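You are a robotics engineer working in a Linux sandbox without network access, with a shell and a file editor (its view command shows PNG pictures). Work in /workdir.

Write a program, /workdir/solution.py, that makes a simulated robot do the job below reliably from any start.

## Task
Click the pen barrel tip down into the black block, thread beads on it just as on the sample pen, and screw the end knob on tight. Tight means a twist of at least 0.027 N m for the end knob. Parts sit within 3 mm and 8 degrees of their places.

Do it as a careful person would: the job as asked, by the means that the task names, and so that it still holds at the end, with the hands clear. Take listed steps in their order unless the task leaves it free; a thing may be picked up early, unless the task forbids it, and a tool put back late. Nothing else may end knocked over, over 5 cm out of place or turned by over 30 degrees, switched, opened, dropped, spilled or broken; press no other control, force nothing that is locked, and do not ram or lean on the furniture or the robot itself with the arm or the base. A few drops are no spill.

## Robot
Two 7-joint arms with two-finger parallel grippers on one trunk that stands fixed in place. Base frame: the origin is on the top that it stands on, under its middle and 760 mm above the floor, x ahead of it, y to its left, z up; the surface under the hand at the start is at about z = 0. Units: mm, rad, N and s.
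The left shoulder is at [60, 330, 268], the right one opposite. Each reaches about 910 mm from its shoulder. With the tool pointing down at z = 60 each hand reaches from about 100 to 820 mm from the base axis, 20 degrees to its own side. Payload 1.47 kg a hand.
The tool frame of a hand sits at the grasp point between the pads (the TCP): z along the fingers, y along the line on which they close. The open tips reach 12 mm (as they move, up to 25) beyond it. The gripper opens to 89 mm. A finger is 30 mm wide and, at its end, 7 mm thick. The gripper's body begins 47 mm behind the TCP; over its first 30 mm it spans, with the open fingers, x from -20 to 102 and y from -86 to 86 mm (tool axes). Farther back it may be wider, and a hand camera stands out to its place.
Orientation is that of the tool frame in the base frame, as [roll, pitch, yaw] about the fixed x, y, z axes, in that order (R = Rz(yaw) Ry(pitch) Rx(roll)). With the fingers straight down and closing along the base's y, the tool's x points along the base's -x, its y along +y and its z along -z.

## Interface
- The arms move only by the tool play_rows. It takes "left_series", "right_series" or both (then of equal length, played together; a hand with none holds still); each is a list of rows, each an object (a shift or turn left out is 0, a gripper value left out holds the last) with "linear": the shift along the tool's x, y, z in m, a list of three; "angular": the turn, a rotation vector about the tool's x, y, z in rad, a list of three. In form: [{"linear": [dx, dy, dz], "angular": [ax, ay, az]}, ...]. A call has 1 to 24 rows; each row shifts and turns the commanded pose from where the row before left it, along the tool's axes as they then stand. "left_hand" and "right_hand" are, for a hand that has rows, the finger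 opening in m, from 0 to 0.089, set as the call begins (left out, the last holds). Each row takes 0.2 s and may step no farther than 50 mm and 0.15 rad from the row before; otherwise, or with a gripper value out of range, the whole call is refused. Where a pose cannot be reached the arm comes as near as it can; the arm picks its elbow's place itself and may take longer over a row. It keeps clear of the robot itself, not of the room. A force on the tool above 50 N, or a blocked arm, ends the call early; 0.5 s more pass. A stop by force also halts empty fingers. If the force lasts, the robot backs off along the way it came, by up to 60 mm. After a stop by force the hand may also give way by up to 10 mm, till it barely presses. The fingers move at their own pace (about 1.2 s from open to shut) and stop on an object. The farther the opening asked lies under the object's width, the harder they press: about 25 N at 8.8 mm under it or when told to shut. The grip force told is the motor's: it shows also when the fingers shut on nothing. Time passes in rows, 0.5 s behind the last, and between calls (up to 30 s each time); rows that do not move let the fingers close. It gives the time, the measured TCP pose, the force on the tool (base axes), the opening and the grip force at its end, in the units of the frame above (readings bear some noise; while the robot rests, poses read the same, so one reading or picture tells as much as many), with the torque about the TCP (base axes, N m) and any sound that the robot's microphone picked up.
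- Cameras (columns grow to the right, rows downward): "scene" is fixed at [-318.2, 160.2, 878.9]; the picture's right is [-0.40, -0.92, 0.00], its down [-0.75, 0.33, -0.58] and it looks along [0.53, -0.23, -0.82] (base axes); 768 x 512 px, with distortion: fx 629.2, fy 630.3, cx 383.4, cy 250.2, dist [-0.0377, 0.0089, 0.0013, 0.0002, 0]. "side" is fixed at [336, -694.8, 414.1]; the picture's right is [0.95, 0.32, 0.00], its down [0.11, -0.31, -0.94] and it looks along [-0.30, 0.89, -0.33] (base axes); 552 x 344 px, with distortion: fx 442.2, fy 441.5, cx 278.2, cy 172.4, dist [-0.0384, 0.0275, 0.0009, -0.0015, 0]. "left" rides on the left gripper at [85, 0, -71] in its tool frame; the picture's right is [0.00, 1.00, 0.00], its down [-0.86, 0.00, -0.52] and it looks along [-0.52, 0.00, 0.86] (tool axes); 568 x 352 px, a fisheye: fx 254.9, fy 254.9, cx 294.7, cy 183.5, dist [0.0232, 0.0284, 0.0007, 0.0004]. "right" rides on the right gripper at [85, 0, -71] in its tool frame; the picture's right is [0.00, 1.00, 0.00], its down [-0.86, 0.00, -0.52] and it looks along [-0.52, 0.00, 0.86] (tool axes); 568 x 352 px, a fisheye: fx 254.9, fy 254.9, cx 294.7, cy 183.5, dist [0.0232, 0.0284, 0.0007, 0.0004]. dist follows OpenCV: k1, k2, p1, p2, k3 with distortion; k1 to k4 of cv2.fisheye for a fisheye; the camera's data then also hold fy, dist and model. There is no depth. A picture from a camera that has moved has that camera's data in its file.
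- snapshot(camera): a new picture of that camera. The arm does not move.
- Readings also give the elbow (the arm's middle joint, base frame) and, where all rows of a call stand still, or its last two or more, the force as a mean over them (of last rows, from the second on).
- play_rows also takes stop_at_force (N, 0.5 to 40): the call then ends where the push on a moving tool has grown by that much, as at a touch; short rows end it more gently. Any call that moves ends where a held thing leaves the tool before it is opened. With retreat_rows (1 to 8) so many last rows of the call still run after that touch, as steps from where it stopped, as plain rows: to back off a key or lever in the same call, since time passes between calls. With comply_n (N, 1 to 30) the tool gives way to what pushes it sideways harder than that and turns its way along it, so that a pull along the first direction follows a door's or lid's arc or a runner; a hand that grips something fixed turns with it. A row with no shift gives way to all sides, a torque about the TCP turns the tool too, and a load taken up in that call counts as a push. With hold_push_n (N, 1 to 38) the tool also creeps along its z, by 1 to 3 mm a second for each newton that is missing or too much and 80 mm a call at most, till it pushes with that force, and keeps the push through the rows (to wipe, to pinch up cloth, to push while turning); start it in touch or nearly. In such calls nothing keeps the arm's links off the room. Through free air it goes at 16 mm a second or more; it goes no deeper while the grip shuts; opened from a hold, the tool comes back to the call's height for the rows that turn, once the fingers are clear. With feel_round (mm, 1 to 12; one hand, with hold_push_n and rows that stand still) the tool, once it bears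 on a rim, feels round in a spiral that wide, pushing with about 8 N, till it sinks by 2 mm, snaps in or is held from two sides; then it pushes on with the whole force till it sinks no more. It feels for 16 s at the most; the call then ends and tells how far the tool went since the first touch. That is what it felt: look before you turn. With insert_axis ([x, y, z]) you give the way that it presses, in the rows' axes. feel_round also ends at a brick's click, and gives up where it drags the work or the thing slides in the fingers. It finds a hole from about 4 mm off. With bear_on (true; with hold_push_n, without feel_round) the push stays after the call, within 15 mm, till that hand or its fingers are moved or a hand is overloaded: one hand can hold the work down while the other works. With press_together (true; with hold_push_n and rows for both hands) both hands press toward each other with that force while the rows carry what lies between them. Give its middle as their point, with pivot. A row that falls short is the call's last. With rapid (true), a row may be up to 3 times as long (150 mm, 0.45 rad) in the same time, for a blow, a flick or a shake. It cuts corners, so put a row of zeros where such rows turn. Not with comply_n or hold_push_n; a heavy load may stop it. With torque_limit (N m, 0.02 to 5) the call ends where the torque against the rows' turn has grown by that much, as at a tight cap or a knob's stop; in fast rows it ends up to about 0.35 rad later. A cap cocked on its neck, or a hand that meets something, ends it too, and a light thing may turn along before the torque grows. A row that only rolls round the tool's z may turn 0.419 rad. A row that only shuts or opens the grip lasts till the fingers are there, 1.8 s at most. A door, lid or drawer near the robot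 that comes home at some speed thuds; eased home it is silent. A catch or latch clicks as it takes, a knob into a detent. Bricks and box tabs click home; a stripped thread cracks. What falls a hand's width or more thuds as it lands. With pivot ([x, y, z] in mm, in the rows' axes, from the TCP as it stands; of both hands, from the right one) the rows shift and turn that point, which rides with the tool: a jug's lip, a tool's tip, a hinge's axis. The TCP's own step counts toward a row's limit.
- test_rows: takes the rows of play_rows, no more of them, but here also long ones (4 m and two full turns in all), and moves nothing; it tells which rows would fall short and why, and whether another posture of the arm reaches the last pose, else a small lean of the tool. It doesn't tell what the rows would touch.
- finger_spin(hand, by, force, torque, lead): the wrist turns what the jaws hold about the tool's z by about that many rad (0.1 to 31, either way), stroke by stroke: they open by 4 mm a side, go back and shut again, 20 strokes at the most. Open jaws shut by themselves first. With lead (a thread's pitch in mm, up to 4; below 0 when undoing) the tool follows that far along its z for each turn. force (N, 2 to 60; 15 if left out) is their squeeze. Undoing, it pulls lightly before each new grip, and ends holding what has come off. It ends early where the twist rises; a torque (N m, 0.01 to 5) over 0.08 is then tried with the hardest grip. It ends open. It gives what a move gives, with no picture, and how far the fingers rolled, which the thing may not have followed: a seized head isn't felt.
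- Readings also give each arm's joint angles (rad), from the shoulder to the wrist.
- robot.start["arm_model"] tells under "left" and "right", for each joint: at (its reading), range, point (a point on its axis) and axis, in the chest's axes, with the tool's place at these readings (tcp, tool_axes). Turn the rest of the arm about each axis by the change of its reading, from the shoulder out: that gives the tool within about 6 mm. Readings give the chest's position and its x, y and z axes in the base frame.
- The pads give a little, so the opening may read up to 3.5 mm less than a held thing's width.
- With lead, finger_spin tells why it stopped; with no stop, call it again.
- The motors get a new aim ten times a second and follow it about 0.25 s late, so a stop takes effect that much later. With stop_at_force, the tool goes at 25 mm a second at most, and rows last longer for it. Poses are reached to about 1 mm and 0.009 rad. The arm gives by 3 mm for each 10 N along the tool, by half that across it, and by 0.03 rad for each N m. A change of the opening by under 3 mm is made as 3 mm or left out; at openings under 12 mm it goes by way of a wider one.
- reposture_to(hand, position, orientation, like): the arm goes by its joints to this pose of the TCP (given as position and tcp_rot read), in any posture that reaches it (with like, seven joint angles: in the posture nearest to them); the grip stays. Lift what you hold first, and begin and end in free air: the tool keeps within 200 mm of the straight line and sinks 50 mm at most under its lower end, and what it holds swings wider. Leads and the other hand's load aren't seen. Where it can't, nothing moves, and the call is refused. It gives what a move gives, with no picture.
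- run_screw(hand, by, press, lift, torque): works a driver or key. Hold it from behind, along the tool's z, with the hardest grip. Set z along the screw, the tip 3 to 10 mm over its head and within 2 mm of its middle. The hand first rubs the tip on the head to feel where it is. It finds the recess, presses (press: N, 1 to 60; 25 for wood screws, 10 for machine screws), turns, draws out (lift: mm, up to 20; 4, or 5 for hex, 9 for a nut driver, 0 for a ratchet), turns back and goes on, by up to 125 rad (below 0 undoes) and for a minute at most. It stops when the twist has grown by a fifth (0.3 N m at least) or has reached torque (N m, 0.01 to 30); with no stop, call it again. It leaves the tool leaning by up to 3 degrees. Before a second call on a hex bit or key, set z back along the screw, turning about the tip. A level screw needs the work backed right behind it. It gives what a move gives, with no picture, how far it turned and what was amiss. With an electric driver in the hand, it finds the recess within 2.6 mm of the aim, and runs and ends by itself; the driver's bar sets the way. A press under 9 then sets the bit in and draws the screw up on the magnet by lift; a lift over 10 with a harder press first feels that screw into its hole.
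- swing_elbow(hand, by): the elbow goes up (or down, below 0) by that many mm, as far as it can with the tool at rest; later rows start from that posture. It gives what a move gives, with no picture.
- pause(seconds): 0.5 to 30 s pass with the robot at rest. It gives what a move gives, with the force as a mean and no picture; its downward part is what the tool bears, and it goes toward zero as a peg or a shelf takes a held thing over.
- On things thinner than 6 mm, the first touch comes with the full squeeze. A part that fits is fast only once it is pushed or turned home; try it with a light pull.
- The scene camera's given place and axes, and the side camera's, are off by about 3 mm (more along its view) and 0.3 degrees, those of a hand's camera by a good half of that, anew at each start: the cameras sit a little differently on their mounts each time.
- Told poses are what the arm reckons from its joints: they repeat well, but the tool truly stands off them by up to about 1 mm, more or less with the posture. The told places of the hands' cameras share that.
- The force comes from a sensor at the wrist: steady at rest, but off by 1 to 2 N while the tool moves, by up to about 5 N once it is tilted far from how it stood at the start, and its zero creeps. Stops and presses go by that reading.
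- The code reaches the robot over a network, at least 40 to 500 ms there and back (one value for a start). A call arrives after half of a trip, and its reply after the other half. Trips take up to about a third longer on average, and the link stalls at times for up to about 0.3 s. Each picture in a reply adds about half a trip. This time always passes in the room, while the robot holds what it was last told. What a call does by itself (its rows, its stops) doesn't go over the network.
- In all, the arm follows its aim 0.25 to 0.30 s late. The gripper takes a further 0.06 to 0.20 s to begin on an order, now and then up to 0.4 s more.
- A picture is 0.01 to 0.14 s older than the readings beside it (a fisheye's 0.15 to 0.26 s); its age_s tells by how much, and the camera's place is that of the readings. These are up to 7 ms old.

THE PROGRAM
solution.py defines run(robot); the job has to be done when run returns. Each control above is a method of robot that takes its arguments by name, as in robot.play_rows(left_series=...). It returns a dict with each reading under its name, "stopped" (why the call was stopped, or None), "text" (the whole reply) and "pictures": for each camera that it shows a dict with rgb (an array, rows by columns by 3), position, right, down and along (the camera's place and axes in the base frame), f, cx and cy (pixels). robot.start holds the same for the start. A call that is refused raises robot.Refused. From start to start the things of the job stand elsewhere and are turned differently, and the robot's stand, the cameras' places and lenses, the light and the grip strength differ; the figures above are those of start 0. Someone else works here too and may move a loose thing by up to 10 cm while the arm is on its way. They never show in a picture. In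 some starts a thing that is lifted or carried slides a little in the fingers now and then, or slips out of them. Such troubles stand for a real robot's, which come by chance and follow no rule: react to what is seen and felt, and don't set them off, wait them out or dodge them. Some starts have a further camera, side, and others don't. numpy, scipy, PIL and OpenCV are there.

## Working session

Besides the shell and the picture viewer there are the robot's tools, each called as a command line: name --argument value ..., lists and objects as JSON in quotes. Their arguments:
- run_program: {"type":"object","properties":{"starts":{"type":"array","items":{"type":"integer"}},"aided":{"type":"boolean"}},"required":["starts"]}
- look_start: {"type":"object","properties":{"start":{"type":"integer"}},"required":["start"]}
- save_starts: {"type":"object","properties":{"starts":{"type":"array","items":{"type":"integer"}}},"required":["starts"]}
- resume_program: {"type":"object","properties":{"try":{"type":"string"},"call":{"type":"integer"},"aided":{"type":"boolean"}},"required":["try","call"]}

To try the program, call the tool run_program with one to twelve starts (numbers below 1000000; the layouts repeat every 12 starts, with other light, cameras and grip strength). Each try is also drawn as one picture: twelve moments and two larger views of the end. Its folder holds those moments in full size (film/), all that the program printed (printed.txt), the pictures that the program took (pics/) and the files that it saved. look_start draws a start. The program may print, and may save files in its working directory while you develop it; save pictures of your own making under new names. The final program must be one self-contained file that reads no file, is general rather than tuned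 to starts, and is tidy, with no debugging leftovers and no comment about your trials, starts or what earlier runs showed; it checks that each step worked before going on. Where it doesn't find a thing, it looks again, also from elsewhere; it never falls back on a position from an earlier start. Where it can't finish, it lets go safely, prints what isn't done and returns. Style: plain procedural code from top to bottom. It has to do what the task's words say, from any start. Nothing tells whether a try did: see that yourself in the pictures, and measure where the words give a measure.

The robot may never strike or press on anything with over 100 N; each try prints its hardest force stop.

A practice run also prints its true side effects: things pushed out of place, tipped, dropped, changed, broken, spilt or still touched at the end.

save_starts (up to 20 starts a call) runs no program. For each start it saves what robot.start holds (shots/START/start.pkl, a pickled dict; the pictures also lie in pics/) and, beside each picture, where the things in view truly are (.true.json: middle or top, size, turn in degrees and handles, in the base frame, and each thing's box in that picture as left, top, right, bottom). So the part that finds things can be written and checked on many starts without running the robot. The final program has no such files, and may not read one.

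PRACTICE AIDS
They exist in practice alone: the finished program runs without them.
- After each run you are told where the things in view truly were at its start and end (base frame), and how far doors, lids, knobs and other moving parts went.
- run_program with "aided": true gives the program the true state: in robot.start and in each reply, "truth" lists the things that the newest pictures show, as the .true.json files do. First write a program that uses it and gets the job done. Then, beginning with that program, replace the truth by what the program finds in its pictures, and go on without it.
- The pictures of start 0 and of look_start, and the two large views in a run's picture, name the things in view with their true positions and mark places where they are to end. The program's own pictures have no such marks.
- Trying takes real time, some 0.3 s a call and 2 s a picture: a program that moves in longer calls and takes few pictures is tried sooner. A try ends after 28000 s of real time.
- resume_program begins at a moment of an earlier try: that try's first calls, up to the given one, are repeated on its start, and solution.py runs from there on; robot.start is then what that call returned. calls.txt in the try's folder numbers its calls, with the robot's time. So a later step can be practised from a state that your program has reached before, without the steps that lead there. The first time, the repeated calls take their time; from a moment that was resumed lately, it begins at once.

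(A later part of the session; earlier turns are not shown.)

```bash
cd /workdir; cat src/a_head.py src/b_kin.py src/c_move.py
```

```text
"""Assemble a beaded pen: seat the barrel in the block, thread the beads as on the sample, screw the knob on.

Lengths are in mm and in the base frame unless a name says otherwise; azimuths and leans are in degrees.
"""
import cv2
import numpy as np
from scipy import ndimage
from scipy.optimize import linear_sum_assignment
from scipy.spatial.transform import Rotation

UP = np.array([0.0, 0.0, 1.0])
OTHER = {"left": "right", "right": "left"}
SIDE = {"left": 1.0, "right": -1.0}


class Trouble(Exception):
    """A step cannot be done."""


# ---------------------------------------------------------------- arm geometry

# Joint places of the right arm stretched straight up, from its shoulder; the left arm is its mirror image.
JOINTS = np.array([[0, 0, 0], [0, 0, 0], [0, 0, 293], [52.5, 0, 293],
                   [-25, 0, 635.5], [-25, 0, 635.5], [-101, 0, 732.5]])
TCP_STRETCHED = np.array([-101, 0, 882.3])
JOINT_LOW = np.array([-3.054, -2.024, -3.054, -0.052, -3.054, -1.658, -3.054])
JOINT_HIGH = np.array([3.054, 2.059, 3.054, 3.159, 3.054, 3.106, 3.054])
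ARM_FOOT = [10, 30, 70, 100, 155], [63, 65, 65, 52, 45]  # heights, and the radius to keep out of at each
TIP = 25.0  # how far the nearly shut fingers reach past the TCP

# Balls that cover the links: link, x, y, z, radius.
LINK_BALLS = np.array([
    [1, 0, 0, -110, 44], [1, 0, -10, -60, 45], [1, 0, -22, 0, 46],
    [2, 0, 25, 0, 47], [2, 0, 76, 0, 48], [2, 0, 78, 55, 48], [2, 0, 76, 108, 48], [2, 0, 38, 108, 47],
    [2, 0, 0, 108, 48], [2, 0, 0, 150, 47],
    [3, 0, 0, 190, 47], [3, 12, 5, 240, 47], [3, 52.5, 15, 293, 46],
    [4, 52.5, -30, 293, 44], [4, 52.5, -72, 293, 42], [4, 25, -72, 335, 42], [4, -10, -68, 380, 42],
    [4, -25, -30, 400, 42], [4, -25, 0, 410, 42], [4, -25, 0, 450, 40],
    [5, -25, 0, 490, 40], [5, -25, -20, 525, 40], [5, -25, -55, 560, 36], [5, -25, -68, 600, 34],
    [5, -25, -62, 635.5, 38],
    [6, -25, -15, 635.5, 40], [6, -25, 12, 635.5, 38], [6, -63, 0, 630, 42], [6, -101, 0, 625, 40],
    [6, -65, 0, 665, 38], [6, -101, 0, 665, 39], [6, -101, 0, 700, 39]])
# Balls that cover the gripper and its camera, in the tool frame: x, y, z, radius.
HAND_BALLS = np.array(
    [[0, 0, -160, 39], [0, 47, -163, 10], [0, -47, -163, 10], [0, 16, -125, 37], [0, -16, -125, 37],
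     [2, 20, -95, 33], [2, -20, -95, 33], [5, 26, -64, 28], [5, -26, -64, 28], [5, 0, -64, 27],
     [-40, 0, -88, 21], [-40, 0, -104, 21], [93, 0, -78, 21], [70, 0, -98, 10], [52, 0, -110, 10]], float)


def hand_balls(gap):
    """The gripper's balls with the fingers at this opening."""
    half = gap / 2
    back = 12 * (gap / 89) ** 2
    knuckle = 50 + 0.3 * gap
    one = [[0, knuckle, -42, 9], [0, half + 26, -25, 11], [0, half + 10, -25, 14]]
    one += [[x, half + 7, z - back, 8] for x in (-8, 8) for z in (-4, 7)]
    one += [[x, half + 3.5, TIP - 4 - back, 4.5] for x in (-11, 0, 11)]
    one = np.array(one, float)
    return np.vstack([HAND_BALLS, one, one * [1, -1, 1, 1]])


def link_frames(hand, q):
    """Rotation and shift of each link against the stretched arm, for joint angles of shape (..., 7)."""
    q = np.asarray(q, float)
    rot = np.broadcast_to(np.eye(3), q.shape[:-1] + (3, 3))
    shift = np.broadcast_to([60, 330 * SIDE[hand], 268.0], q.shape[:-1] + (3,))
    rots, shifts = [rot], [shift]
    for i in range(7):
        c, s = np.cos(q[..., i]), np.sin(q[..., i])
        turn = np.zeros(rot.shape)
        if i % 2 == 0:
            s = -SIDE[hand] * s
            turn[..., 0, 0], turn[..., 0, 1], turn[..., 1, 0], turn[..., 1, 1], turn[..., 2, 2] = c, -s, s, c, 1
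        else:
            turn[..., 0, 0], turn[..., 0, 2], turn[..., 2, 0], turn[..., 2, 2], turn[..., 1, 1] = c, s, -s, c, 1
        new = rot @ turn
        shift = shift + (rot - new) @ JOINTS[i]
        rot = new
        rots.append(rot)
        shifts.append(shift)
    return np.stack(rots, -3), np.stack(shifts, -2)


def tool_pose(hand, q):
    rots, shifts = link_frames(hand, q)
    return rots[..., 7, :, :] @ TCP_STRETCHED + shifts[..., 7, :], rots[..., 7, :, :] * [-1, -1, 1]


def solve_joints(hand, q, place, axes, rounds=25):
    """The joint angles nearest to q that give a tool pose, as the arm itself picks them, and the miss in mm."""
    q = np.array(q, float)
    spin = np.array([[0, 0, -SIDE[hand]] if i % 2 == 0 else [0, 1, 0] for i in range(7)])
    for _ in range(rounds + 1):
        rots, shifts = link_frames(hand, q)
        at = rots[..., 7, :, :] @ TCP_STRETCHED + shifts[..., 7, :]
        twist = axes @ np.swapaxes(rots[..., 7, :, :] * [-1, -1, 1], -1, -2)
        turn = Rotation.from_matrix(twist.reshape(-1, 3, 3)).as_rotvec().reshape(at.shape)
        error = np.concatenate([(place - at) / 300, turn], -1)
        miss = 300 * np.linalg.norm(error, axis=-1)
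        if miss.max() < 0.05:
            break
        axis = np.einsum("...jab,jb->...ja", rots[..., :7, :, :], spin)
        point = np.einsum("...jab,jb->...ja", rots[..., :7, :, :], JOINTS) + shifts[..., :7, :]
        columns = np.concatenate([np.cross(axis, at[..., None, :] - point) / 300, axis], -1)
        gram = np.swapaxes(columns, -1, -2) @ columns + 1e-4 * np.eye(6)
        step = (columns @ np.linalg.solve(gram, error[..., None]))[..., 0]
        q += step / np.maximum(1, np.abs(step).max(-1, keepdims=True) / 0.3)
    return q, miss


def arm_balls(hand, q, gap, load=None):
    """Centres and radii of the balls of an arm, its gripper and what it holds."""
    rots, shifts = link_frames(hand, q)
    link = LINK_BALLS[:, 0].astype(int)
    local = LINK_BALLS[:, 1:4] * [1, -SIDE[hand], 1]
    arm = np.einsum("...nab,nb->...na", rots[..., link, :, :], local) + shifts[..., link, :]
    tool = hand_balls(gap) if load is None else np.vstack([hand_balls(gap), load])
    held = np.einsum("...ab,nb->...na", rots[..., 7, :, :], tool[:, :3] * [-1, -1, 1] + TCP_STRETCHED)
    return np.concatenate([arm, held + shifts[..., 7:, :]], -2), np.concatenate([LINK_BALLS[:, 4], tool[:, 3]])


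def post_distance(points, at, radius, top):
    """Distance from points to an upright cylinder that stands on the table."""
    out = np.hypot(points[..., 0] - at[0], points[..., 1] - at[1]) - radius
    over = points[..., 2] - top
    return np.hypot(np.maximum(out, 0), np.maximum(over, 0)) + np.minimum(np.maximum(out, over), 0)


def box_distance(points, middle, half, yaw=0.0):
    d = np.abs((points - middle) @ about_z(yaw)) - half
    return np.linalg.norm(np.maximum(d, 0), axis=-1) + np.minimum(d.max(-1), 0)


def trunk_distance(points):
    """Distance from points to the mast, with its plate and foot, and to the feet of the arms."""
    lean = np.array([-0.235, 0, 0.972])
    d = points - [0, 0, 112]
    pole = np.linalg.norm(d - np.maximum(d @ lean, 0)[..., None] * lean, axis=-1) - 22
    parts = [pole, box_distance(points, [-20, 0, 102], [92, 28, 11]), post_distance(points, (0, 0), 51, 52),
             post_distance(points, (0, 0), 42, 92)]
    for y in (330, -330):
        parts.append(post_distance(points, (60, y), np.interp(points[..., 2], *ARM_FOOT), 155))
        parts.append(box_distance(points, [0, y, 25], [40, 30, 25]))
    return np.min(parts, 0)


def about_z(degrees):
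    return Rotation.from_euler("z", degrees, degrees=True).as_matrix()


def heading(degrees):
    return np.array([np.cos(np.radians(degrees)), np.sin(np.radians(degrees)), 0.0])


def azimuth(v):
    return np.degrees(np.arctan2(v[1], v[0]))


def tool_axes(toward, lean=0.0):
    """Fingers down, the camera's side toward an azimuth, the hand leaning over to that side."""
    c, s = np.cos(np.radians(lean)), np.sin(np.radians(lean))
    x, z = heading(toward) * c - UP * s, -heading(toward) * s - UP * c
    return np.stack([x, np.cross(z, x), z], 1)


# ---------------------------------------------------------------- planning and moving

NOW = {}    # the newest readings
ROOM = {}   # name: (middle, half sizes, yaw) of the things that the arms keep clear of
LOAD = {}   # hand: balls of what it holds, in the tool frame
TAKEN = {}  # hand: the way down by which it took what it holds
SLIPS = []  # the places where a thing left a hand by itself
PARK = np.array([-1.57, 0.1, 1.0, 1.7, 0, 1.4, 1.5])  # a posture out of the other arm's way


def note(reply):
    NOW.update({key: value for key, value in reply.items() if key != "pictures"})
    for hand in list(LOAD):
        if gap(hand) < 3 or "left the tool" in (reply.get("stopped") or ""):
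            del LOAD[hand]
            SLIPS.append(pose(hand)[0] * [1, 1, 0])
            log('SLIP', pose(hand)[0], reply.get("stopped"))  #DEV
    return reply


def pose(hand):
    return np.array(NOW[hand + "_position"], float), Rotation.from_euler("xyz", NOW[hand + "_tcp_rot"]).as_matrix()


def joints(hand):
    return np.array(NOW[hand + "_joint angles"], float)


def gap(hand):
    return NOW[hand + "_finger_gap"]


def force(hand):
    return np.array(NOW[hand + "_force"], float)


def clearance(hand, q, opening, spare=(), other=None):
    """The least room that an arm has in postures q, with less asked of the fingers; they may touch things named in spare."""
    points, radii = arm_balls(hand, q, opening, LOAD.get(hand))
    link = np.concatenate([LINK_BALLS[:, 0], np.full(len(radii) - len(LINK_BALLS), 7)])
    slim = np.arange(len(radii)) >= len(LINK_BALLS) + len(HAND_BALLS)
    room = np.where(link >= 3, trunk_distance(points) - radii + 8 * slim, 999)
    room = np.minimum(room, np.where(slim, 999, points[..., 2] - radii - np.where(link < 7, 60, 15)))
    clutter = np.maximum(np.abs(points[..., 1]) - 420, points[..., 0] - 640) > 0
    room = np.minimum(room, np.where(clutter, points[..., 2] - radii - 280, 999))
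    for name, box in ROOM.items():
        room = np.minimum(room, box_distance(points, *box) - radii + 5 * (link == 7) + (999 if name in spare else 8) * slim)
    least = room.min(-1)
    if other is None:
        other = (joints(OTHER[hand]), gap(OTHER[hand]))
    far_points, far_radii = arm_balls(OTHER[hand], *other, LOAD.get(OTHER[hand]))
    far_points, far_radii = far_points.astype(np.float32), far_radii.astype(np.float32)
    outer = points[..., link >= 3, :].astype(np.float32)
    apart = (outer ** 2).sum(-1)[..., None] + (far_points ** 2).sum(-1) - 2 * outer @ far_points.T
    apart = (np.sqrt(np.maximum(apart, 0)) - far_radii).min(-1) - radii[link >= 3]
    own = np.linalg.norm(points[..., link >= 6, None, :] - points[..., None, link <= 2, :], axis=-1)
    own = (own - radii[link <= 2]).min(-1) - radii[link >= 6]
    return np.minimum(least, np.minimum(apart.min(-1) - 10, own.min(-1)))


def joint_room(q):
    return np.minimum(q - JOINT_LOW, JOINT_HIGH - q).min(-1)


def first_guesses(hand, place, axes):
    """Rough postures for a tool pose, with the elbow swung various ways."""
    wrist = place - 247 * axes[:, 2] - [60, 330 * SIDE[hand], 268]
    face = -SIDE[hand] * np.arctan2(wrist[1], wrist[0])
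    guesses = [[face + swing, bend, roll, 1.9, 0, 1.2, 0] for swing, bend, roll in
               [(0, 0.2, 0), (-0.6, 0.4, 0.7), (-1.1, 0.7, 1.3), (-1.6, 0.5, 1.8), (0.6, 0.4, -0.7),
                (0.6, -0.5, -0.5), (-0.6, -0.5, 0.5), (-1.4, -0.4, 1.4), (-2.2, 0.3, 2.2)]]
    guesses = np.array(guesses, float)
    _, now = tool_pose(hand, guesses)
    level = Rotation.from_matrix(np.swapaxes(now, 1, 2) @ axes).as_quat()
    spin = 2 * np.arctan2(level[:, 2], level[:, 3])
    guesses[:, 6] = (-SIDE[hand] * spin + np.pi) % (2 * np.pi) - np.pi
    return guesses


def plan(hand, ways, opening, spare=(), enough=30.0, other=None):
    """Rate ways (lists of tool poses), each from several postures. Gives (score, way's index, first posture), best first."""
    if not ways:
        return []
    q = np.concatenate([first_guesses(hand, *way[0]) for way in ways])
    which = np.repeat(np.arange(len(ways)), len(q) // len(ways))
    places = np.array([[p for p, _ in way] for way in ways], float)[which]
    axes = np.array([[a for _, a in way] for way in ways])[which]
    q, miss = solve_joints(hand, q, places[:, 0], axes[:, 0], 40)
    q = (q + np.pi) % (2 * np.pi) - np.pi
    keep = (miss < 1) & (joint_room(q) > 0.1)
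    if not keep.any():
        return []
    q, which, places, axes = q[keep], which[keep], places[keep], axes[keep]
    first = q.copy()
    score = np.minimum(clearance(hand, q, opening, spare, other), enough)
    slack = joint_room(q)
    for k in range(1, places.shape[1]):
        turn = Rotation.from_matrix(np.swapaxes(axes[:, k - 1], 1, 2) @ axes[:, k]).as_rotvec()
        shift = places[:, k] - places[:, k - 1]
        count = int(max(np.linalg.norm(shift, axis=1).max() / 30, np.linalg.norm(turn, axis=1).max() / 0.15)) + 1
        for part in np.arange(1, count + 1) / count:
            q, miss = solve_joints(hand, q, places[:, k - 1] + part * shift,
                                   axes[:, k - 1] @ Rotation.from_rotvec(part * turn).as_matrix(), 3)
            score = np.minimum(score, clearance(hand, q, opening, spare, other) - miss)
            slack = np.minimum(slack, joint_room(q))
    score -= 200 * np.maximum(0.2 - slack, 0) + np.abs(q - first).max(1) + 0.5 * np.abs(first - joints(hand)).max(1)
    return [(score[i], which[i], first[i]) for i in np.argsort(-score)]


def rows_between(start, end, step=40.0, turn=0.14):
    (p0, a0), (p1, a1) = start, end
    spin = Rotation.from_matrix(a0.T @ a1).as_rotvec()
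    count = int(max(np.linalg.norm(p1 - p0) / step, np.linalg.norm(spin) / turn)) + 1
    return [{"linear": ((p1 - p0) @ a0 @ Rotation.from_rotvec(spin * k / count).as_matrix() / count / 1000).tolist(),
             "angular": (spin / count).tolist()} for k in range(count)]


def play(robot, hand, rows, opening=None, **more):
    """Play rows on one hand; gives the reason for an early end, or None."""
    if opening is not None:
        more[hand + "_hand"] = opening / 1000
    for k in range(0, len(rows), 24):
        reply = note(robot.play_rows(**{hand + "_series": rows[k:k + 24]}, **more))
        if reply["stopped"]:
            return reply["stopped"]
    return None


def move(robot, hand, place, axes=None, step=40.0, **more):
    """Move the tool along a straight line."""
    start = pose(hand)
    end = (np.asarray(place, float), start[1] if axes is None else axes)
    return play(robot, hand, rows_between(start, end, step), **more)


def shift(robot, hand, by, **more):
    return move(robot, hand, pose(hand)[0] + by, **more)


def settle(robot, hand, place, axes, **more):
    """Come down to a pose in two legs: the arm ignores very short moves, so the second leg takes out the first's miss."""
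    return move(robot, hand, place + 3 * UP, axes, **more) or move(robot, hand, place, axes, **more)


def set_fingers(robot, hand, opening):
    play(robot, hand, [{}], opening)


def reposture(robot, hand, goal, depth=0):
    """Go straight by the joints, in legs short enough that the tool swings little."""
    start = joints(hand)
    places, axes = tool_pose(hand, np.linspace(start, goal, 9))
    swing = np.linalg.norm(places - np.linspace(places[0], places[-1], 9), axis=1).max()
    if swing < 120 and places[:, 2].min() > min(places[0, 2], places[-1, 2]) - 30:
        try:
            return note(robot.reposture_to(hand=hand, position=places[-1].tolist(), like=list(map(float, goal)),
                                           orientation=Rotation.from_matrix(axes[-1]).as_euler("xyz").tolist()))["stopped"]
        except robot.Refused:
            pass
    if depth == 3:
        return "no way"
    return reposture(robot, hand, (start + goal) / 2, depth + 1) or reposture(robot, hand, goal, depth + 1)


def leg_room(hand, start, end, lowest):
    """Postures along a straight leg by the joints, and the room in each; the tool is to stay about as high as lowest."""
    q = np.linspace(start, end, int(np.abs(end - start).max() / 0.07) + 2)
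    return q, np.min([clearance(hand, q, gap(hand)), 30 + tool_pose(hand, q)[0][:, 2] - lowest, 500 * joint_room(q)], 0)


def detour(hand, start, goal, wanted, lowest):
    """A route through random postures, grown from both its ends till they meet and then cut short; or None."""
    chance = np.random.default_rng(0)
    trees = [[[start]], [[goal]]]
    for k in range(400):
        target = (start + goal) / 2 + chance.normal(0, 0.3 + k / 400, 7)
        for routes in (trees[k % 2], trees[1 - k % 2]):
            route = min(routes, key=lambda route: np.linalg.norm(route[-1] - target))
            q, room = leg_room(hand, route[-1], target, lowest)
            free = np.cumprod(room[1:] >= wanted).sum()
            target = q[free]
            routes.append(route + [target])
        if free == len(q) - 1:
            stops, route = trees[0][-1][1:] + trees[1][-1][-2::-1], [start]
            while stops:
                clear = [i for i, stop in enumerate(stops) if leg_room(hand, route[-1], stop, lowest)[1].min() >= wanted]
                route.append(stops[max(clear, default=0)])
                stops = stops[max(clear, default=0) + 1:]
            return route
    return None


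def travel(robot, hand, goal):
    """Take the arm to a posture, by a detour if the direct way is not clear. Gives the reason for an early end, or None."""
    start, goal = joints(hand), np.asarray(goal, float)
    between = np.linspace(start, goal, 4)
    places, axes = tool_pose(hand, between)
    lowest = min(places[0, 2], places[-1, 2], 200)
    wanted = min(24, leg_room(hand, start, goal, lowest)[1][[0, -1]].min() - 1)
    line = np.linspace(places[0], places[-1], 4)[1:3]
    route, most = None, -np.inf
    for out in (None, [0, 0, 0], [0, 0, 60], [70, 0, 40], [140, 0, 60], [70, 0, 130], [220, 0, 100]):
        stops = [start, *(solve_joints(hand, between[1:3], line + out, axes[1:3])[0] if out else []), goal]
        room = min(leg_room(hand, *leg, lowest)[1].min() for leg in zip(stops, stops[1:]))
        if room > most:
            route, most = stops, room
        if room >= wanted:
            break
    if most < min(wanted, 14):
        route = detour(hand, start, goal, min(wanted, 14), lowest) or detour(hand, start, goal, min(wanted, 7), lowest)
        log('detour', hand, most, wanted, route and len(route))  #DEV
    if not route:
        return "no way"
    for stop in route[1:]:
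        stopped = reposture(robot, hand, stop)
        if stopped:
            log('travel stopped', stopped)  #DEV
            return stopped
    return None


def arrived(hand, place, axes, within=3.0):
    at, now = pose(hand)
    return np.linalg.norm(at - place) < within and Rotation.from_matrix(now.T @ axes).magnitude() < 0.04


def in_reach(robot, hand, way):
    """Whether the arm, which keeps a margin of its own from the robot's body, would follow a way from where it stands."""
    stops = [pose(hand), *way[1:]]
    rows = [row for start, end in zip(stops, stops[1:]) for row in rows_between(start, end)]
    text = robot.test_rows(**{hand + "_series": rows})["text"]
    if "fall short" in text: log('unreachable', text[:150])  #DEV
    return "fall short" not in text


def go(robot, hand, ways, spare=(), least=12.0, tested=False):
    """Take a hand to the start of the best of some ways, and give that way; None if there is none."""
    failed, barred = 0, []
    for score, which, posture in plan(hand, ways, gap(hand), spare):
        if score < least or failed == 4:
            break
        if which in barred:
            continue
        if not travel(robot, hand, posture) and arrived(hand, *ways[which][0], within=10):
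            log('go', hand, 'score %.0f az %.0f' % (score, azimuth(ways[which][0][1][:, 0])))  #DEV
            if score < 17: log('tight', score, least)  #DEV
            if not tested or in_reach(robot, hand, ways[which]):
                return ways[which]
            barred.append(which)
        failed += 1
    return None


def park(robot, hand):
    if np.abs(joints(hand) - PARK).max() > 0.1 and travel(robot, hand, PARK):
        raise Trouble(f"the {hand} arm cannot get out of the way")


def touch_down(robot, hand, most, push=2.0):
    """Go down slowly until the hand meets something, and tell whether it did."""
    return shift(robot, hand, -most * UP, step=1.2, stop_at_force=push) is not None


def open_fingers(robot, hand, opening):
    LOAD.pop(hand, None)
    set_fingers(robot, hand, opening)


def holds(hand):
    return hand in LOAD
```

```bash
cd /workdir; cat src/k_loose.py src/l_look.py src/o_thread.py
```

```text
# ---------------------------------------------------------------- seeing the loose parts

WORK = {}  # what has been found: the sample, the mat, the block, the barrel, the rod's tip and the loose parts
TUMBLED = [tilted(tilt, toward) for tilt in (50, 90, 130) for toward in range(0, 360, 30)] + [-UP]  # axes of fallen parts
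FREE_BEHIND_SAMPLE = 80.0  # farther back the table is full of other things


def solids():
    """The boxes that a loose part may lie on or beside."""
    return [(WORK["mat"][:3] - MAT_HALF * UP, MAT_HALF, WORK["mat"][3]), *ROOM.values()]


def floor_under(points):
    """The height of the table, the mat, the block or the stand under points."""
    level = points * [1, 1, 0]
    return np.max([(box_distance(level + middle * UP, middle, half, yaw) < 0) * 2 * half[2]
                   for middle, half, yaw in solids() if half[2] < 40], 0)


def solid_distance(points):
    return np.min([trunk_distance(points)] + [box_distance(points, *box) for box in ROOM.values()], 0)


def unhidden(view, points):
    """Whether a view shows the points of a grid, with nothing known standing in front of them."""
    coarse = points[::4, ::4, None]
    free = solid_distance(coarse + unit(view["eye"] - coarse) * np.arange(6, 190, 12)[:, None]).min(-1) > 0
    return in_sight(view, points) & np.kron(free, np.ones((4, 4), bool))[:points.shape[0], :points.shape[1]]


def on_felt(points, margin=8):
    return box_distance(points * [1, 1, 0], WORK["mat"][:3] * [1, 1, 0], MAT_HALF - [margin, margin, 0], WORK["mat"][3]) < 0


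def examine(views, foot, span, axes=()):
    """A loose part near a foot: its middle, rating and axis as each kind, upright or along one of some axes; and its tint."""
    fits = {}
    for kind in PROFILE:
        tried = [(*fit_part(views, kind, foot + rest_height(kind, axis) * UP, span, axis), axis)
                 for axis in (UP, *axes) if kind == "knob" or axis[2] > -0.1]
        fits[kind] = max(tried, key=lambda fit: fit[1] + 0.25 * (fit[2][2] == 1))
    kind = max(fits, key=lambda kind: fits[kind][1])
    middle, rating, axis = fits[kind]
    return {"fits": fits, "foot": np.array([*middle[:2], foot[2]]), "rating": rating, "tint": part_tint(views, middle),
            "closed": np.mean([closed_outline(view, kind, middle, axis) for view in views]),
            "laid out": axis[2] == 1 and on_felt(middle)}


def count_near(foot, feet, within=5):
    return sum(np.linalg.norm((foot - other)[:2]) < within for other in feet)


def may_have_fallen(foot):
    return "standing" in WORK and not count_near(foot, WORK["standing"], 12)


def find_parts(views, middle, half=140):
    """The loose parts within half of a place, in x and y."""
    ratings = 0
    for height in (3, 7):
        points = lattice(middle[0] + np.arange(-half, half), middle[1] + np.arange(-half, half), height)
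        points[..., 2] += floor_under(points)
        sights = [unhidden(view, points) for view in views]
        total = sum(roundness(view, points) * sight for view, sight in zip(views, sights))
        ratings = np.maximum(ratings, total / np.maximum(sum(sights), 1.5))
    ratings *= (solid_distance(points) > 4) & (points[..., 0] < WORK["sample"][0] + FREE_BEHIND_SAMPLE)
    parts = []
    for i in peaks(ratings, 13, 22):
        seeing, foot = [view for view, sight in zip(views, sights) if sight[i]], points[i] - 7 * UP
        if seeing and ratings[i] > 0.45:
            part = examine(seeing, foot, 3)
            if may_have_fallen(part["foot"]) and part["closed"] > -0.4:
                part = examine(seeing, foot, 3, TUMBLED)
            if part["rating"] > 0.55 and (part["laid out"] or part["closed"] > 0.1):
                parts.append(part)
    return parts


def misfit(wanted, part):
    """How badly a part matches a wanted (kind, tint)."""
    kind, colour = wanted
    rating = part["fits"][kind][1]
    return np.linalg.norm(colour - part["tint"]) / 20 + 1.5 * (part["rating"] - rating) + 2 * max(1.4 - rating, 0)


def doubt(part):
    """What speaks against a part: that nothing could be taken from its place before, or a broken outline at an odd place."""
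    misses = count_near(part["foot"], WORK["misses"])
    return 0.5 * min(misses, 2) if part["laid out"] else 0.5 * misses + 1.5 * max(0.7 - part["closed"], 0)


def match(wanted, parts):
    """For each wanted (kind, tint) the part that is to be it, or None."""
    costs = np.full((len(wanted), len(parts) + len(wanted)), WORST_MISFIT)
    costs[:, :len(parts)] = [[misfit(one, part) + doubt(part) for part in parts] for one in wanted]
    return [parts[k] if k < len(parts) else None for k in linear_sum_assignment(costs)[1]]


# ---------------------------------------------------------------- looking the work over

def view_of(hand, picture):
    place, axes = pose(hand)
    if gap(hand) > 88:
        MOUNT[hand] = max(MOUNT.get(hand, (None, -np.inf)), find_mount(picture, place, axes), key=lambda fit: fit[1])
    return make_view(picture, place, axes, MOUNT[hand][0], gap(hand))


def look(robot, hand):
    robot.pause(seconds=0.5)
    return view_of(hand, note(robot.snapshot(camera=hand))["pictures"][hand])


def looking_at(target, distance, toward, slant, aside):
    """The tool pose whose camera has a target amid its free view, from an azimuth and slanting off the vertical."""
    axes = tool_axes(toward, slant - 13)
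    eye = target + distance * (np.sin(np.radians(slant)) * heading(toward) + np.cos(np.radians(slant)) * UP)
    return eye - axes @ [85, aside, -71], axes


def view_from(robot, hand, target, distance, azimuths, slant, aside=0):
    """Look at a target from the best of some sides, farther off if need be. Gives a list of one view, or of none."""
    for farther in (0, 40, 90):
        poses = [looking_at(target, distance + farther, toward, slant, aside) for toward in azimuths]
        way = go(robot, hand, [[(place + max(290 - place[2], 0) * UP, axes), (place, axes)] for place, axes in poses], least=19)
        if way:
            move(robot, hand, *way[1])
            view = look(robot, hand)
            move(robot, hand, *way[0])
            return [view]
    return []


def overview(robot, attempt):
    """Views of the whole work place; each attempt takes them from other sides."""
    park(robot, "left")
    set_fingers(robot, "right", 89)
    turn = (0, 15, -15)[attempt % 3]
    sides = [([150, -40, 0], 410, (170, 180, 190), 0), ([120, 20, 0], 470, (-30, -22), 42), ([120, 40, 0], 470, (22, 14), 42)]
    return [view for target, distance, azimuths, slant in sides
            for view in view_from(robot, "right", np.array(target, float), distance, np.add(azimuths, turn), slant)]


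def set_block(top, yaw):
    WORK["block"] = (top, yaw)
    ROOM["block"] = (top * [1, 1, 0.5], np.array([BLOCK_HALF, BLOCK_HALF, BLOCK_TOP / 2]), yaw)


def find_layout(robot):
    """Find the sample, the block, the mat and the barrel."""
    ROOM["unseen"] = (np.array([220, 0, 100]), np.array([200, 240, 100]), 0)
    for attempt in range(3):
        views = overview(robot, attempt)
        if len(views) < 2:
            continue
        foot, sample_rating = find_upright_pen(views, STACK_TOP)
        top, yaw, block_rating = find_block(views)
        mat, mat_rating = find_mat(views)
        log('layout', foot, sample_rating, top, yaw, block_rating, mat, mat_rating)  #DEV
        if sample_rating > 1.5 and block_rating > 3.5 and mat_rating > 2.4:
            del ROOM["unseen"]
            ROOM["sample"] = (foot + 95 * UP, np.array([8, 8, 95]), 0)
            ROOM["stand"] = (foot + 24 * UP, np.array([32, 32, 24]), 0)
            set_block(top, yaw)
            WORK.update(sample=foot, mat=mat, barrel=find_barrel(views), misses=[])
            return
    raise Trouble("the sample pen, the block or the mat is not to be seen")


def side_views(robot, foot, attempt):
    """Two views of an upright pen from its side."""
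    turn = (0, -25, 20)[attempt % 3]
    return [view for azimuths in ((-50, -40, -30), (0, 10, -10))
            for view in view_from(robot, "right", foot * [1, 1, 0] + 140 * UP, 180, np.add(azimuths, turn), 75)]


def views_round(robot, middle, attempt, distance=240):
    """Views of a place from above and from two sides."""
    turn = 40 * attempt
    views = view_from(robot, "right", middle, distance, np.arange(0, 360, 30) + turn / 4, 0)
    for azimuths in (np.arange(-150, -59, 30) + turn, np.arange(-30, 91, 30) + turn):
        free = [toward for toward in azimuths
                if solid_distance(middle + np.outer(np.arange(20, 200, 10), tilted(20, toward))).min() > 4]
        views += view_from(robot, "right", middle, distance, free or azimuths, 20)
    return views


def look_closer(robot, foot, attempt):
    """The part at a foot as seen from near by, or None."""
    views = views_round(robot, foot, attempt, 160)
    parts = [part for part in (find_parts(views, foot, 20) if views else []) if count_near(foot, [part["foot"]], 9)]
    return max(parts, key=lambda part: part["rating"], default=None)


def all_on_mat(wanted, parts):
    return all(part and part["laid out"] and misfit(one, part) + doubt(part) < 2
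               for one, part in zip(wanted, match(wanted, parts)))


def survey(robot, wanted, attempt):
    """Find the mat anew, and the loose parts. If it lacks some, also look where things slipped, and later farther round."""
    parts, views = [], views_round(robot, WORK["mat"][:3], attempt)
    if views:
        mat, rating = max(fit_mat(views, WORK["mat"], [8, 8, 0, 5]), find_mat(views), key=lambda fit: fit[1])
        log('mat', mat, rating)  #DEV
        if rating > 2.4:
            WORK["mat"] = mat
        parts = find_parts(views, WORK["mat"])
    places = SLIPS[:-3:-1]
    if attempt > 1:
        places.append((places + [WORK["mat"][:3]])[0] + 130 * heading(137 * attempt))
    for place in places:
        views = [] if all_on_mat(wanted, parts) else views_round(robot, place, attempt)
        parts += find_parts(views, place) if views else []
    WORK["parts"] = []
    for part in sorted(parts, key=lambda part: -part["rating"]):
        if not count_near(part["foot"], [other["foot"] for other in WORK["parts"]], 9):
            WORK["parts"].append(part)
    log_parts(wanted)  #DEV


def read_sample(robot):
    """The parts to put on, as (kind, tint) from the barrel up, once the mat is seen to hold them all."""
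    for attempt in range(4):
        views = side_views(robot, WORK["sample"], attempt)
        if not views:
            continue
        wanted = read_pen(views, WORK["sample"], STACK_TOP) + [("knob", KNOB_TINT)]
        log('sample', ' '.join('%s%d,%d,%d' % (k[0], *t) for k, t in wanted))  #DEV
        survey(robot, wanted, attempt)
        found = [part for part in match(wanted, WORK["parts"]) if part]
        if all_on_mat(wanted, found) or len(found) > len(wanted) - attempt:
            WORK["standing"] = [part["foot"] for part in WORK["parts"]]
            WORK["misses"] = 2 * [part["foot"] for part in WORK["parts"] if not any(part is one for one in found)]
            return wanted
    raise Trouble("the loose parts do not match the sample")


# ---------------------------------------------------------------- threading the beads and screwing the knob on

STANDOFF = 18.0  # from the rod's end up to a held part, while both are looked at
NUDGES = [np.zeros(3)] * 2 + [2 * heading(toward) for toward in (0, 180, 120, 300, 240, 60)]
PITCH = 0.5
TWIST = 0.04  # N m, safely over what counts as tight


def set_pen(tip):
    WORK["tip"] = tip
    ROOM["pen"] = (tip * [1, 1, 0.5], np.array([8, 8, tip[2] / 2]), 0)


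def stack_top(stack):
    """The height up to which the beads of these kinds fill the rod."""
    return SHOULDER + sum(2 * HALF[kind] for kind in stack)


def on_rod(height):
    """The point of the rod at a height."""
    return WORK["tip"] - (ROD_TOP - height) * UP


def go_over_rod(robot, point, lean=0.0, depth=30.0):
    """Stand a point of the right hand at the standoff over the rod's end, with room to go down to a depth."""
    for azimuths in ([0], [-30, -15, 15, 30], np.arange(45, 316, 15)):
        turned = [tool_axes(toward, lean) for toward in azimuths]
        ways = [[(WORK["tip"] + rise * UP - axes @ point, axes) for rise in (STANDOFF + 40, STANDOFF, -depth)] for axes in turned]
        way = go(robot, "right", ways, spare=("pen",), least=12 if lean == 0 else 0)
        if way:
            settle(robot, "right", *way[1])
            return
    raise Trouble("the hand cannot get over the rod")


def find_pen_again(robot, stack, attempt):
    views = overview(robot, attempt)
    foot, rating = find_upright_pen(views, stack_top(stack), WORK["sample"]) if len(views) > 1 else (None, 0)
    log('pen again', foot, rating)  #DEV
    if rating > 1.5:
        set_block(*fit_block(views, foot, 0)[:2])
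        set_pen(foot + WORK["tip"] * UP)


def feel_rod(robot):
    """Touch the rod's end with the shut fingers: that proves the barrel is home and gives the height to work from."""
    park(robot, "left")
    for attempt in range(3):
        set_fingers(robot, "right", 0)
        go_over_rod(robot, [0, 0, TIP])
        shift(robot, "right", (8 - STANDOFF) * UP)
        touched = touch_down(robot, "right", 14)
        height = pose("right")[0][2] - TIP + 0.6
        shift(robot, "right", 50 * UP)
        log('rod', touched, height)  #DEV
        if touched and abs(height - ROD_TOP) < 4:
            set_pen(WORK["tip"] * [1, 1, 0] + height * UP)
            return
        find_pen_again(robot, [], attempt)
    raise Trouble("the barrel does not stand home in the block")


def fit_top_bead(view, stack, span):
    return fit_part([view], stack[-1], on_rod(stack_top(stack) - HALF[stack[-1]]), span)


def find_rod(view, stack, span):
    """The rod's end, by itself or, where little of it is bare, by the top bead; None if it is not within span."""
    bare = ROD_TOP - stack_top(stack)
    tip, rating = fit_rod_tip(view, WORK["tip"], span, bare) if bare > 10 else fit_top_bead(view, stack, span)
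    log('rod seen', (tip - WORK["tip"])[:2], rating)  #DEV
    return np.array([*tip[:2], WORK["tip"][2]]) if rating > 1.4 else None


def bring_to_rod(robot, kind, held, stack, nudge):
    """Bring the held part to just over the rod's end, seeing both in one picture, and renew held. Tells whether it is there."""
    for attempt in range(4):
        go_over_rod(robot, held + [0, 0, HALF[kind]])
        if not holds("right"):
            return False
        view = look(robot, "right")
        place, axes = pose("right")
        middle, rating = fit_part([view], kind, place + axes @ held, [7, 1.2], plane=axes.T[:2])
        log('aim', kind, (middle - place) @ axes, rating, true_near(middle))  #DEV
        tip = find_rod(view, stack, 4 + 2 * attempt)
        if tip is not None:
            set_pen(tip)
            held[:] = (middle - place) @ axes
            shift(robot, "right", tip + (HALF[kind] + 2.5) * UP - middle + nudge)
            return holds("right")
        shift(robot, "right", 40 * UP)
        find_pen_again(robot, stack, attempt)
    raise Trouble("the rod is not to be seen")


def bead_is_on(robot, kind, stack):
    """Whether a further bead lies on the stack: by a look from over the rod and, in doubt, by feeling for it."""
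    view = look(robot, "right")
    gain = fit_top_bead(view, stack + [kind], 1.2)[1] - (fit_top_bead(view, stack, 1.2)[1] if stack else 1.15)
    log('on?', kind, gain)  #DEV
    gain -= 9 * FORCE_FEEL  #DEV
    if gain > 0.3:
        return True
    high, point = pose("right")[0][2] + 20, np.array([-11, 0, TIP])
    between = ROD_TOP - stack_top(stack) - HALF[kind]
    set_fingers(robot, "right", 7.5)
    go_over_rod(robot, point, 15, between)
    shift(robot, "right", -(STANDOFF + between - 1) * UP, step=3, stop_at_force=3)
    felt = NOW["stopped"] is not None
    log('felt', felt, (pose("right")[0] + pose("right")[1] @ point)[2] - on_rod(stack_top(stack))[2], 'of', 2 * HALF[kind])  #DEV
    shift(robot, "right", (high - pose("right")[0][2]) * UP)
    return felt


def thread_bead(robot, kind, held, stack):
    """Slide the held bead onto the rod and let it go. Tells whether it is on."""
    deepest = min(30, ROD_TOP - stack_top(stack) - 1.5)
    for nudge in NUDGES:
        if bring_to_rod(robot, kind, held, stack, nudge):
            mouth = pose("right")[0] - 2.5 * UP
            if not touch_down(robot, "right", 2.5 + 8, 6):
                move(robot, "right", mouth - deepest * UP, step=4, stop_at_force=6)
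            log('thread', kind, 'depth', mouth[2] - pose("right")[0][2], 'of', deepest, gap("right"))  #DEV
            if pose("right")[0][2] < mouth[2] - 6:
                open_fingers(robot, "right", PART_OPEN)
            move(robot, "right", mouth + 42 * UP)
        if not holds("right"):
            on = bead_is_on(robot, kind, stack)
            if not on and not SLIPS:
                SLIPS.append(on_rod(0) * [1, 1, 0])
            return on
    put_back(robot, "right")
    return False


def start_knob(robot, held, stack):
    """Press the held knob on the rod's end and turn it, till a light pull shows that the thread has taken it."""
    for nudge in NUDGES:
        if not bring_to_rod(robot, "knob", held, stack, nudge):
            return False
        touch_down(robot, "right", 8, 3)
        for _ in range(2):
            play(robot, "right", [{"angular": [0, 0, 0.3]}] * 4, hold_push_n=3, pivot=[held[0], held[1], 0])
            stopped = shift(robot, "right", 5 * UP, step=1, stop_at_force=5)
            log('knob pull', stopped)  #DEV
            if stopped and holds("right"):
                return True
            touch_down(robot, "right", 8, 3)
        shift(robot, "right", 45 * UP)
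    return False


def screw_knob(robot, held, stack):
    """Screw the held knob on until the twist twice in a row shows it tight. Tells whether the thread took it."""
    if not start_knob(robot, held, stack):
        if holds("right"):
            put_back(robot, "right")
        return False
    place, rolled, tight = np.array([*WORK["tip"][:2], pose("right")[0][2]]), 0.0, 0
    open_fingers(robot, "right", WIDTH["knob"] + 8)
    for _ in range(14):
        settle(robot, "right", place - min(PITCH * rolled / (2 * np.pi), 3.5) * UP, tool_axes(azimuth(pose("right")[1][:, 0])))
        reply = note(robot.finger_spin(hand="right", by=6, lead=PITCH, torque=TWIST, force=15))
        log('spin', reply["fingers rolled"], reply["stopped"], pose("right")[0] - place, NOW["right_moment"], reply.get("heard"))  #DEV
        rolled += reply["fingers rolled"]
        tight = tight + 1 if "twist" in (reply["stopped"] or "") and (not tight or reply["fingers rolled"] < 1) else 0
        if tight == 2:
            break
    shift(robot, "right", 50 * UP)
    look(robot, "right"); log('knob end', rolled, true_near(WORK["tip"] + 2 * UP))  #DEV
    if tight < 2:
        raise Trouble("the knob does not come tight")
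    return True


# ---------------------------------------------------------------- the job

def put_on(robot, still_wanted, stack):
    """Put the next part on the pen, anew if it gets lost or will not go on."""
    kind = still_wanted[0][0]
    for _ in range(5):
        held = fetch(robot, still_wanted)
        if screw_knob(robot, held, stack) if kind == "knob" else thread_bead(robot, kind, held, stack):
            return
        WORK["parts"] = []
    raise Trouble(f"the next part ({kind}) does not go onto the rod")


def run(robot):
    note(robot.start)
    for hand in OTHER:
        view_of(hand, robot.start["pictures"][hand])
    to_do = ["seating the barrel", "threading the beads", "screwing the knob on tight"]
    try:
        find_layout(robot)
        wanted = read_sample(robot)
        seat_barrel(robot)
        feel_rod(robot)
        SLIPS.clear()
        to_do.pop(0)
        kinds = [kind for kind, _ in wanted]
        for k in range(len(wanted) - 1):
            put_on(robot, wanted[k:], kinds[:k])
        to_do.pop(0)
        put_on(robot, wanted[-1:], kinds[:-1])
        print(f"Done: the barrel is seated, {len(wanted) - 1} beads are threaded and the knob is tight.")
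    except (Trouble, robot.Refused) as trouble:
        print(f"Not done: {', '.join(to_do)}. Reason: {trouble}.")
        for hand in list(LOAD):
            put_back(robot, hand)
    for hand in OTHER:
        travel(robot, hand, PARK)
```

```bash
cd /workdir; awk '$1>735 && $1<1100' runs/033_start156/log.txt | grep -v want | cut -c1-260 | head -70
```

```text
 735.4 closer [ 34.11 220.51   6.  ] ((array([ 33.87, 220.44,   8.75]), np.float32(2.8018224), array([0., 0., 1.])), np.float32(0.09670239), np.float64(2.6092050075531006), 'TRUE space [35.0, 220.0, 9.0] off [-1.1  0.4 -0.2] tilt 0')
 735.4 fetch spacer [ 33.87 220.44   6.  ] (np.float32(2.8018224), array([0., 0., 1.])) attempt 1
 741.6 go right score 9 az -45
 741.6 tight 9.10 9
 741.6 unreachable right hand would fall short: row 2, 3, 4, 5, 6, 7 (row 2: the arm would meet the other arm; short by 19.0 mm and 0.0 rad; no clear posture reaches the
 741.6 carry out right (12, 11) put lean 12 [ 33.87 220.44   6.  ] [0. 0. 1.]
 747.1 go right score 22 az -60
 749.1 shot 64 grip_part
 749.1 near spacer [ 1.19 -0.49  0.  ] [1.88 2.45 1.49] [78. 14. 69.] misfit 0.07 TRUE space [35.0, 220.0, 9.0] off [ 0.1 -0.1 -0.2] tilt 0
 758.2 grip 0.00 floor 0.03
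 765.5 go right score 29 az 20
 767.0 shot 65 survey
 771.0 go right score 29 az 20
 772.3 shot 66 survey
 780.8 go right score 29 az 170
 782.2 shot 67 survey
 785.0 mat [ 79.5  179.5    6.    86.25] 4.04
 785.0   extra [189.06 100.37   0.  ] 2.20 closed 0.36 [87.  4. 15.] least misfit 0.39
 785.0 detour right 5.89 24 3
 802.9 go right score 22 az 20
 804.7 shot 68 look_closer
 807.9 closer [ 38.18 227.27   6.  ] ((array([ 38.1 , 227.04,   8.75]), np.float32(2.7925365), array([0., 0., 1.])), np.float32(0.10968057), np.float64(2.57257342338562), 'TRUE space [39.0, 227.0, 9.0] off [-0.9  0.  -0.2] tilt 0')
 807.9 fetch spacer [ 38.1  227.04   6.  ] (np.float32(2.7925365), array([0., 0., 1.])) attempt 2
 807.9 carry out right (20, 11.5) put lean 20 [ 38.1  227.04   6.  ] [0. 0. 1.]
 815.5 detour right 7.21 24 4
 823.3 go right score 21 az -105
 825.5 shot 69 grip_part
 825.5 near spacer [-0.36 -1.56  0.  ] [0.67 2.34 0.75] [78. 16. 66.] misfit 0.18 TRUE space [39.0, 227.0, 9.0] off [-1.3 -1.5 -0.2] tilt 0
 834.3 grip 0.00 floor 0.38
 842.4 go right score 29 az 120
 843.9 shot 70 survey
 849.5 go right score 29 az 30
 850.9 shot 71 survey
 856.0 go right score 29 az 150
 857.4 shot 72 survey
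 859.9 mat [ 79.5  179.     6.    86.25] 4.07
 859.9   extra [188.68 107.54   0.  ] 2.57 closed 0.15 [88.  3. 14.] least misfit 0.37
 859.9   extra [128.38 102.     6.  ] 0.56 closed -0.52 [85.  2. 10.] least misfit 2.58
 859.9 detour right -10.28 24 3
 874.4 go right score 21 az -0
 876.2 shot 73 look_closer
 879.4 closer [ 38.17 229.33   6.  ] ((array([ 38.78, 230.72,   8.75]), np.float32(2.5506566), array([0., 0., 1.])), np.float32(0.19339836), np.float64(2.3324751555919647), 'TRUE space [39.0, 230.0, 9.0] off [-0.2  0.7 -0.2] tilt 0')
 879.4 fetch spacer [ 38.78 230.72   6.  ] (np.float32(2.5506566), array([0., 0., 1.])) attempt 3
 879.4 carry out right (20, 11.5) put lean 20 [ 38.78 230.72   6.  ] [0. 0. 1.]
 886.3 detour right -10.35 24 3
 893.6 go right score 18 az -105
 895.7 shot 74 grip_part
 895.7 near spacer [-0.29 -1.57  0.  ] [0.67 2.35 0.82] [78. 17. 69.] misfit 0.07 TRUE space [39.0, 230.0, 9.0] off [-0.5 -0.8 -0.2] tilt 0
 904.5 grip 0.00 floor 0.28
 908.8 drift 0.06 room 47 for 47 grip_part [ 1.53 -0.07  0.14  2.07 -0.15  0.83 -2.69]
 912.9 go right score 29 az 100
 914.5 shot 75 survey
 920.1 go right score 29 az 10
 921.4 shot 76 survey
 927.3 go right score 29 az 160
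 928.6 shot 77 survey
 931.2 mat [ 79.5  179.5    6.    85.62] 4.01
 931.2   extra [183.65 104.5    0.  ] 1.72 closed 0.35 [85.  4. 15.] least misfit 0.44
 931.2 closer [ 38.84 234.94   6.  ] None
 943.8 go right score 29 az 110
 945.3 shot 78 survey
 949.8 go right score 26 az 140
 950.6 shot 79 survey
 954.4 go right score 29 az 170
 955.6 shot 80 survey
 958.2 mat [ 78.5  179.     6.    86.25] 4.14
 969.4 go right score 29 az -160
 970.8 shot 81 survey
 975.7 go right score 29 az 140
 977.3 shot 82 survey
```

```bash
cd /workdir; ls runs/033_start156 | head -20; awk '$0 ~ /t?=? ?7[45][0-9]\./' runs/033_start156/calls.txt | head -5 | cut -c1-300; sed -n 1,6p runs/033_start156/calls.txt | cut -c1-250; cat dev/hook.py; grep -h ' aim ' runs/033_start15[67]/log.txt | cut -c1-140
```

```text
calls.txt
film
film.png
log.txt
pics
printed.txt
shots.pkl
solution.py
508 740.5 s reposture_to
509 741.6 s reposture_to
510 741.7 s test_rows
511 745.7 s play_rows
512 747.1 s reposture_to
1 1.7 s reposture_to
2 2.9 s reposture_to
3 4.0 s reposture_to
4 4.9 s play_rows
5 7.1 s reposture_to
6 8.0 s play_rows
import pickle, sys, traceback
np.set_printoptions(precision=2,suppress=True,linewidth=200)
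SHOTS=[];TRUTH=[];FORCE_FEEL=False
KINDS={'round bead':'round','spacer bead':'spacer','end knob':'knob'}
def log(*a): print('%6.1f'%NOW.get('time_s',0),*['%.2f'%x if isinstance(x,(float,np.floating)) else x for x in a]);sys.stdout.flush()
def true_near(at,names=None):
    c=[t for t in TRUTH if names is None and t['name'] in KINDS or names and t['name'] in names]
    if not c: return ''
    t=min(c,key=lambda t:np.linalg.norm(t['centre']-at));return 'TRUE %s %s off %s tilt %s'%(t['name'][:5],t['centre'],(at-t['centre']).round(1),t['tilt'])
def log_parts(wanted):
    M=match(wanted,WORK['parts'])
    for w,p in zip(wanted,M):
        if p is None: log('  want',w[0],'NONE')
        else: log('  want',w[0],p['fits'][w[0]][0],'axis',p['fits'][w[0]][2].round(1),'misfit',misfit(w,p),'ratings',np.array([f[1] for f in p['fits'].values()]),p['tint'].round(),true_near(p['fits'][w[0]][0]))
    for p in WORK['parts']:
        if not any(p is m for m in M): log('  extra',p["foot"],p["rating"],'closed',p['closed'],p['tint'].round(),'least misfit',min(misfit(w,p) for w in wanted))
def look(robot,hand):
    robot.pause(seconds=0.5)
    r=note(robot.snapshot(camera=hand));p=r['pictures'][hand]
    T=r.get('truth') or []
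    if isinstance(T,dict): T=T.get('things',T)
    TRUTH[:]=T
    d={k:(np.asarray(v).tolist() if k!='rgb' else cv2.imencode('.png',np.asarray(v)[:,:,::-1])[1].tobytes()) for k,v in p.items()}
    f=sys._getframe(1);tag=f.f_code.co_name
    if tag=='view_from':
        f=f.f_back
        while f.f_code.co_name.startswith('<') or f.f_code.co_name=='views_round': f=f.f_back
        tag=f.f_code.co_name
    SHOTS.append(dict(tag=tag,camera=hand,pic=d,truth=list(T),now={k:v for k,v in NOW.items() if k.startswith(('left_','right_','time'))}))
    log('shot',len(SHOTS)-1,tag)
    v=view_of(hand,p);SHOTS[-1]['mount']=MOUNT[hand][0];SHOTS[-1]['work']={k:WORK[k] for k in ('tip','mat','block') if k in WORK}
    return v
real_run=globals().get('run')
def run(robot):
    out=sys.stdout;sys.stdout=open('log.txt','w')
    try: (globals().get('trial') or real_run)(robot)
    except Exception: print('CRASH',traceback.format_exc())
    finally: pickle.dump(SHOTS,open('shots.pkl','wb'));sys.stdout.flush()
real_move=move
def move(robot,hand,place,axes=None,step=40.0,**more):
    q=joints(hand);p0,a0=pose(hand);a1=a0 if axes is None else axes;n=int(np.linalg.norm(place-p0)/30)+1
    out=real_move(robot,hand,place,axes,step,**more)
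    if n>2 and not out:
        turn=Rotation.from_matrix(a0.T@a1).as_rotvec()
        for k in np.arange(1,n+1)/n: q,_=solve_joints(hand,q,p0+k*(place-p0),a0@Rotation.from_rotvec(k*turn).as_matrix(),3)
        d=np.abs(q-joints(hand)).max()
        if d>0.05: log('drift %.2f'%d,'room %.0f for %.0f'%(clearance(hand,joints(hand),gap(hand)),clearance(hand,q,gap(hand))),sys._getframe(1).f_code.co_name,joints(hand))
    return out
 168.8 aim round [ 2.97 -0.36 20.3 ] 2.32 TRUE round [165.0, 3.0, 205.0] off [-0.3  0.2 -0.1] tilt 0
 198.8 aim spacer [ 2.79 -0.19 22.95] 3.80 TRUE space [165.0, 4.0, 200.0] off [-0.3 -0.4  0.2] tilt 1
 228.7 aim round [ 3.38 -0.24 20.4 ] 2.33 TRUE round [164.0, 4.0, 204.0] off [-0.5 -0.  -0.1] tilt 0
 353.3 aim spacer [ 2.38 -0.19 22.85] 3.42 TRUE space [163.0, 3.0, 201.0] off [-0.3 -0.1 -0.2] tilt 180
 568.8 aim round [ 3.18 -0.24 20.1 ] 2.27 TRUE round [164.0, 3.0, 204.0] off [-0.   0.1  0.3] tilt 0
 600.5 aim spacer [ 2.36 -0.19 22.95] 3.36 TRUE space [164.0, 4.0, 201.0] off [-0.7 -0.  -0.4] tilt 0
 651.0 aim round [ 2.9  -0.24 20.  ] 2.49 TRUE round [164.0, 3.0, 203.0] off [-0.   0.7  0.1] tilt 0
 178.6 aim round [ 2.99 -0.18 20.7 ] 2.57 TRUE round [104.0, 17.0, 204.0] off [0.8 0.4 0.1] tilt 0
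 218.0 aim spacer [ 1.69 -0.19 23.45] 3.65 TRUE space [103.0, 17.0, 201.0] off [-0.   0.4  0. ] tilt 1
 250.6 aim round [ 3.53 -0.24 20.5 ] 2.41 TRUE round [104.0, 18.0, 203.0] off [ 0.5 -0.   0.8] tilt 1
 282.5 aim spacer [ 3.72 -0.25 23.35] 3.71 TRUE space [105.0, 17.0, 200.0] off [-0.1  0.2  0.3] tilt 0
 480.2 aim round [ 3.8  -0.18 20.3 ] 2.75 TRUE round [103.0, 16.0, 203.0] off [-0.  -0.4  0.8] tilt 1
 512.7 aim spacer [ 3.37 -0.19 23.15] 3.33 TRUE space [103.0, 16.0, 200.0] off [0.  0.4 0.7] tilt 1
 546.2 aim round [ 3.44  0.   20.8 ] 2.31 TRUE round [102.0, 16.0, 204.0] off [-0.5  0.3 -0.1] tilt 1
 681.0 aim spacer [ 2.24 -0.   23.15] 3.92 TRUE space [101.0, 16.0, 200.0] off [-0.4 -0.5 -0.1] tilt 0
 712.1 aim round [ 3.11 -0.12 20.7 ] 2.27 TRUE round [103.0, 15.0, 204.0] off [0.1 0.4 0.6] tilt 1
 750.0 aim knob [-0.25  0.12 19.4 ] 3.49 TRUE end k [102.0, 15.0, 204.0] off [0.6 0.1 0.4] tilt 1
```

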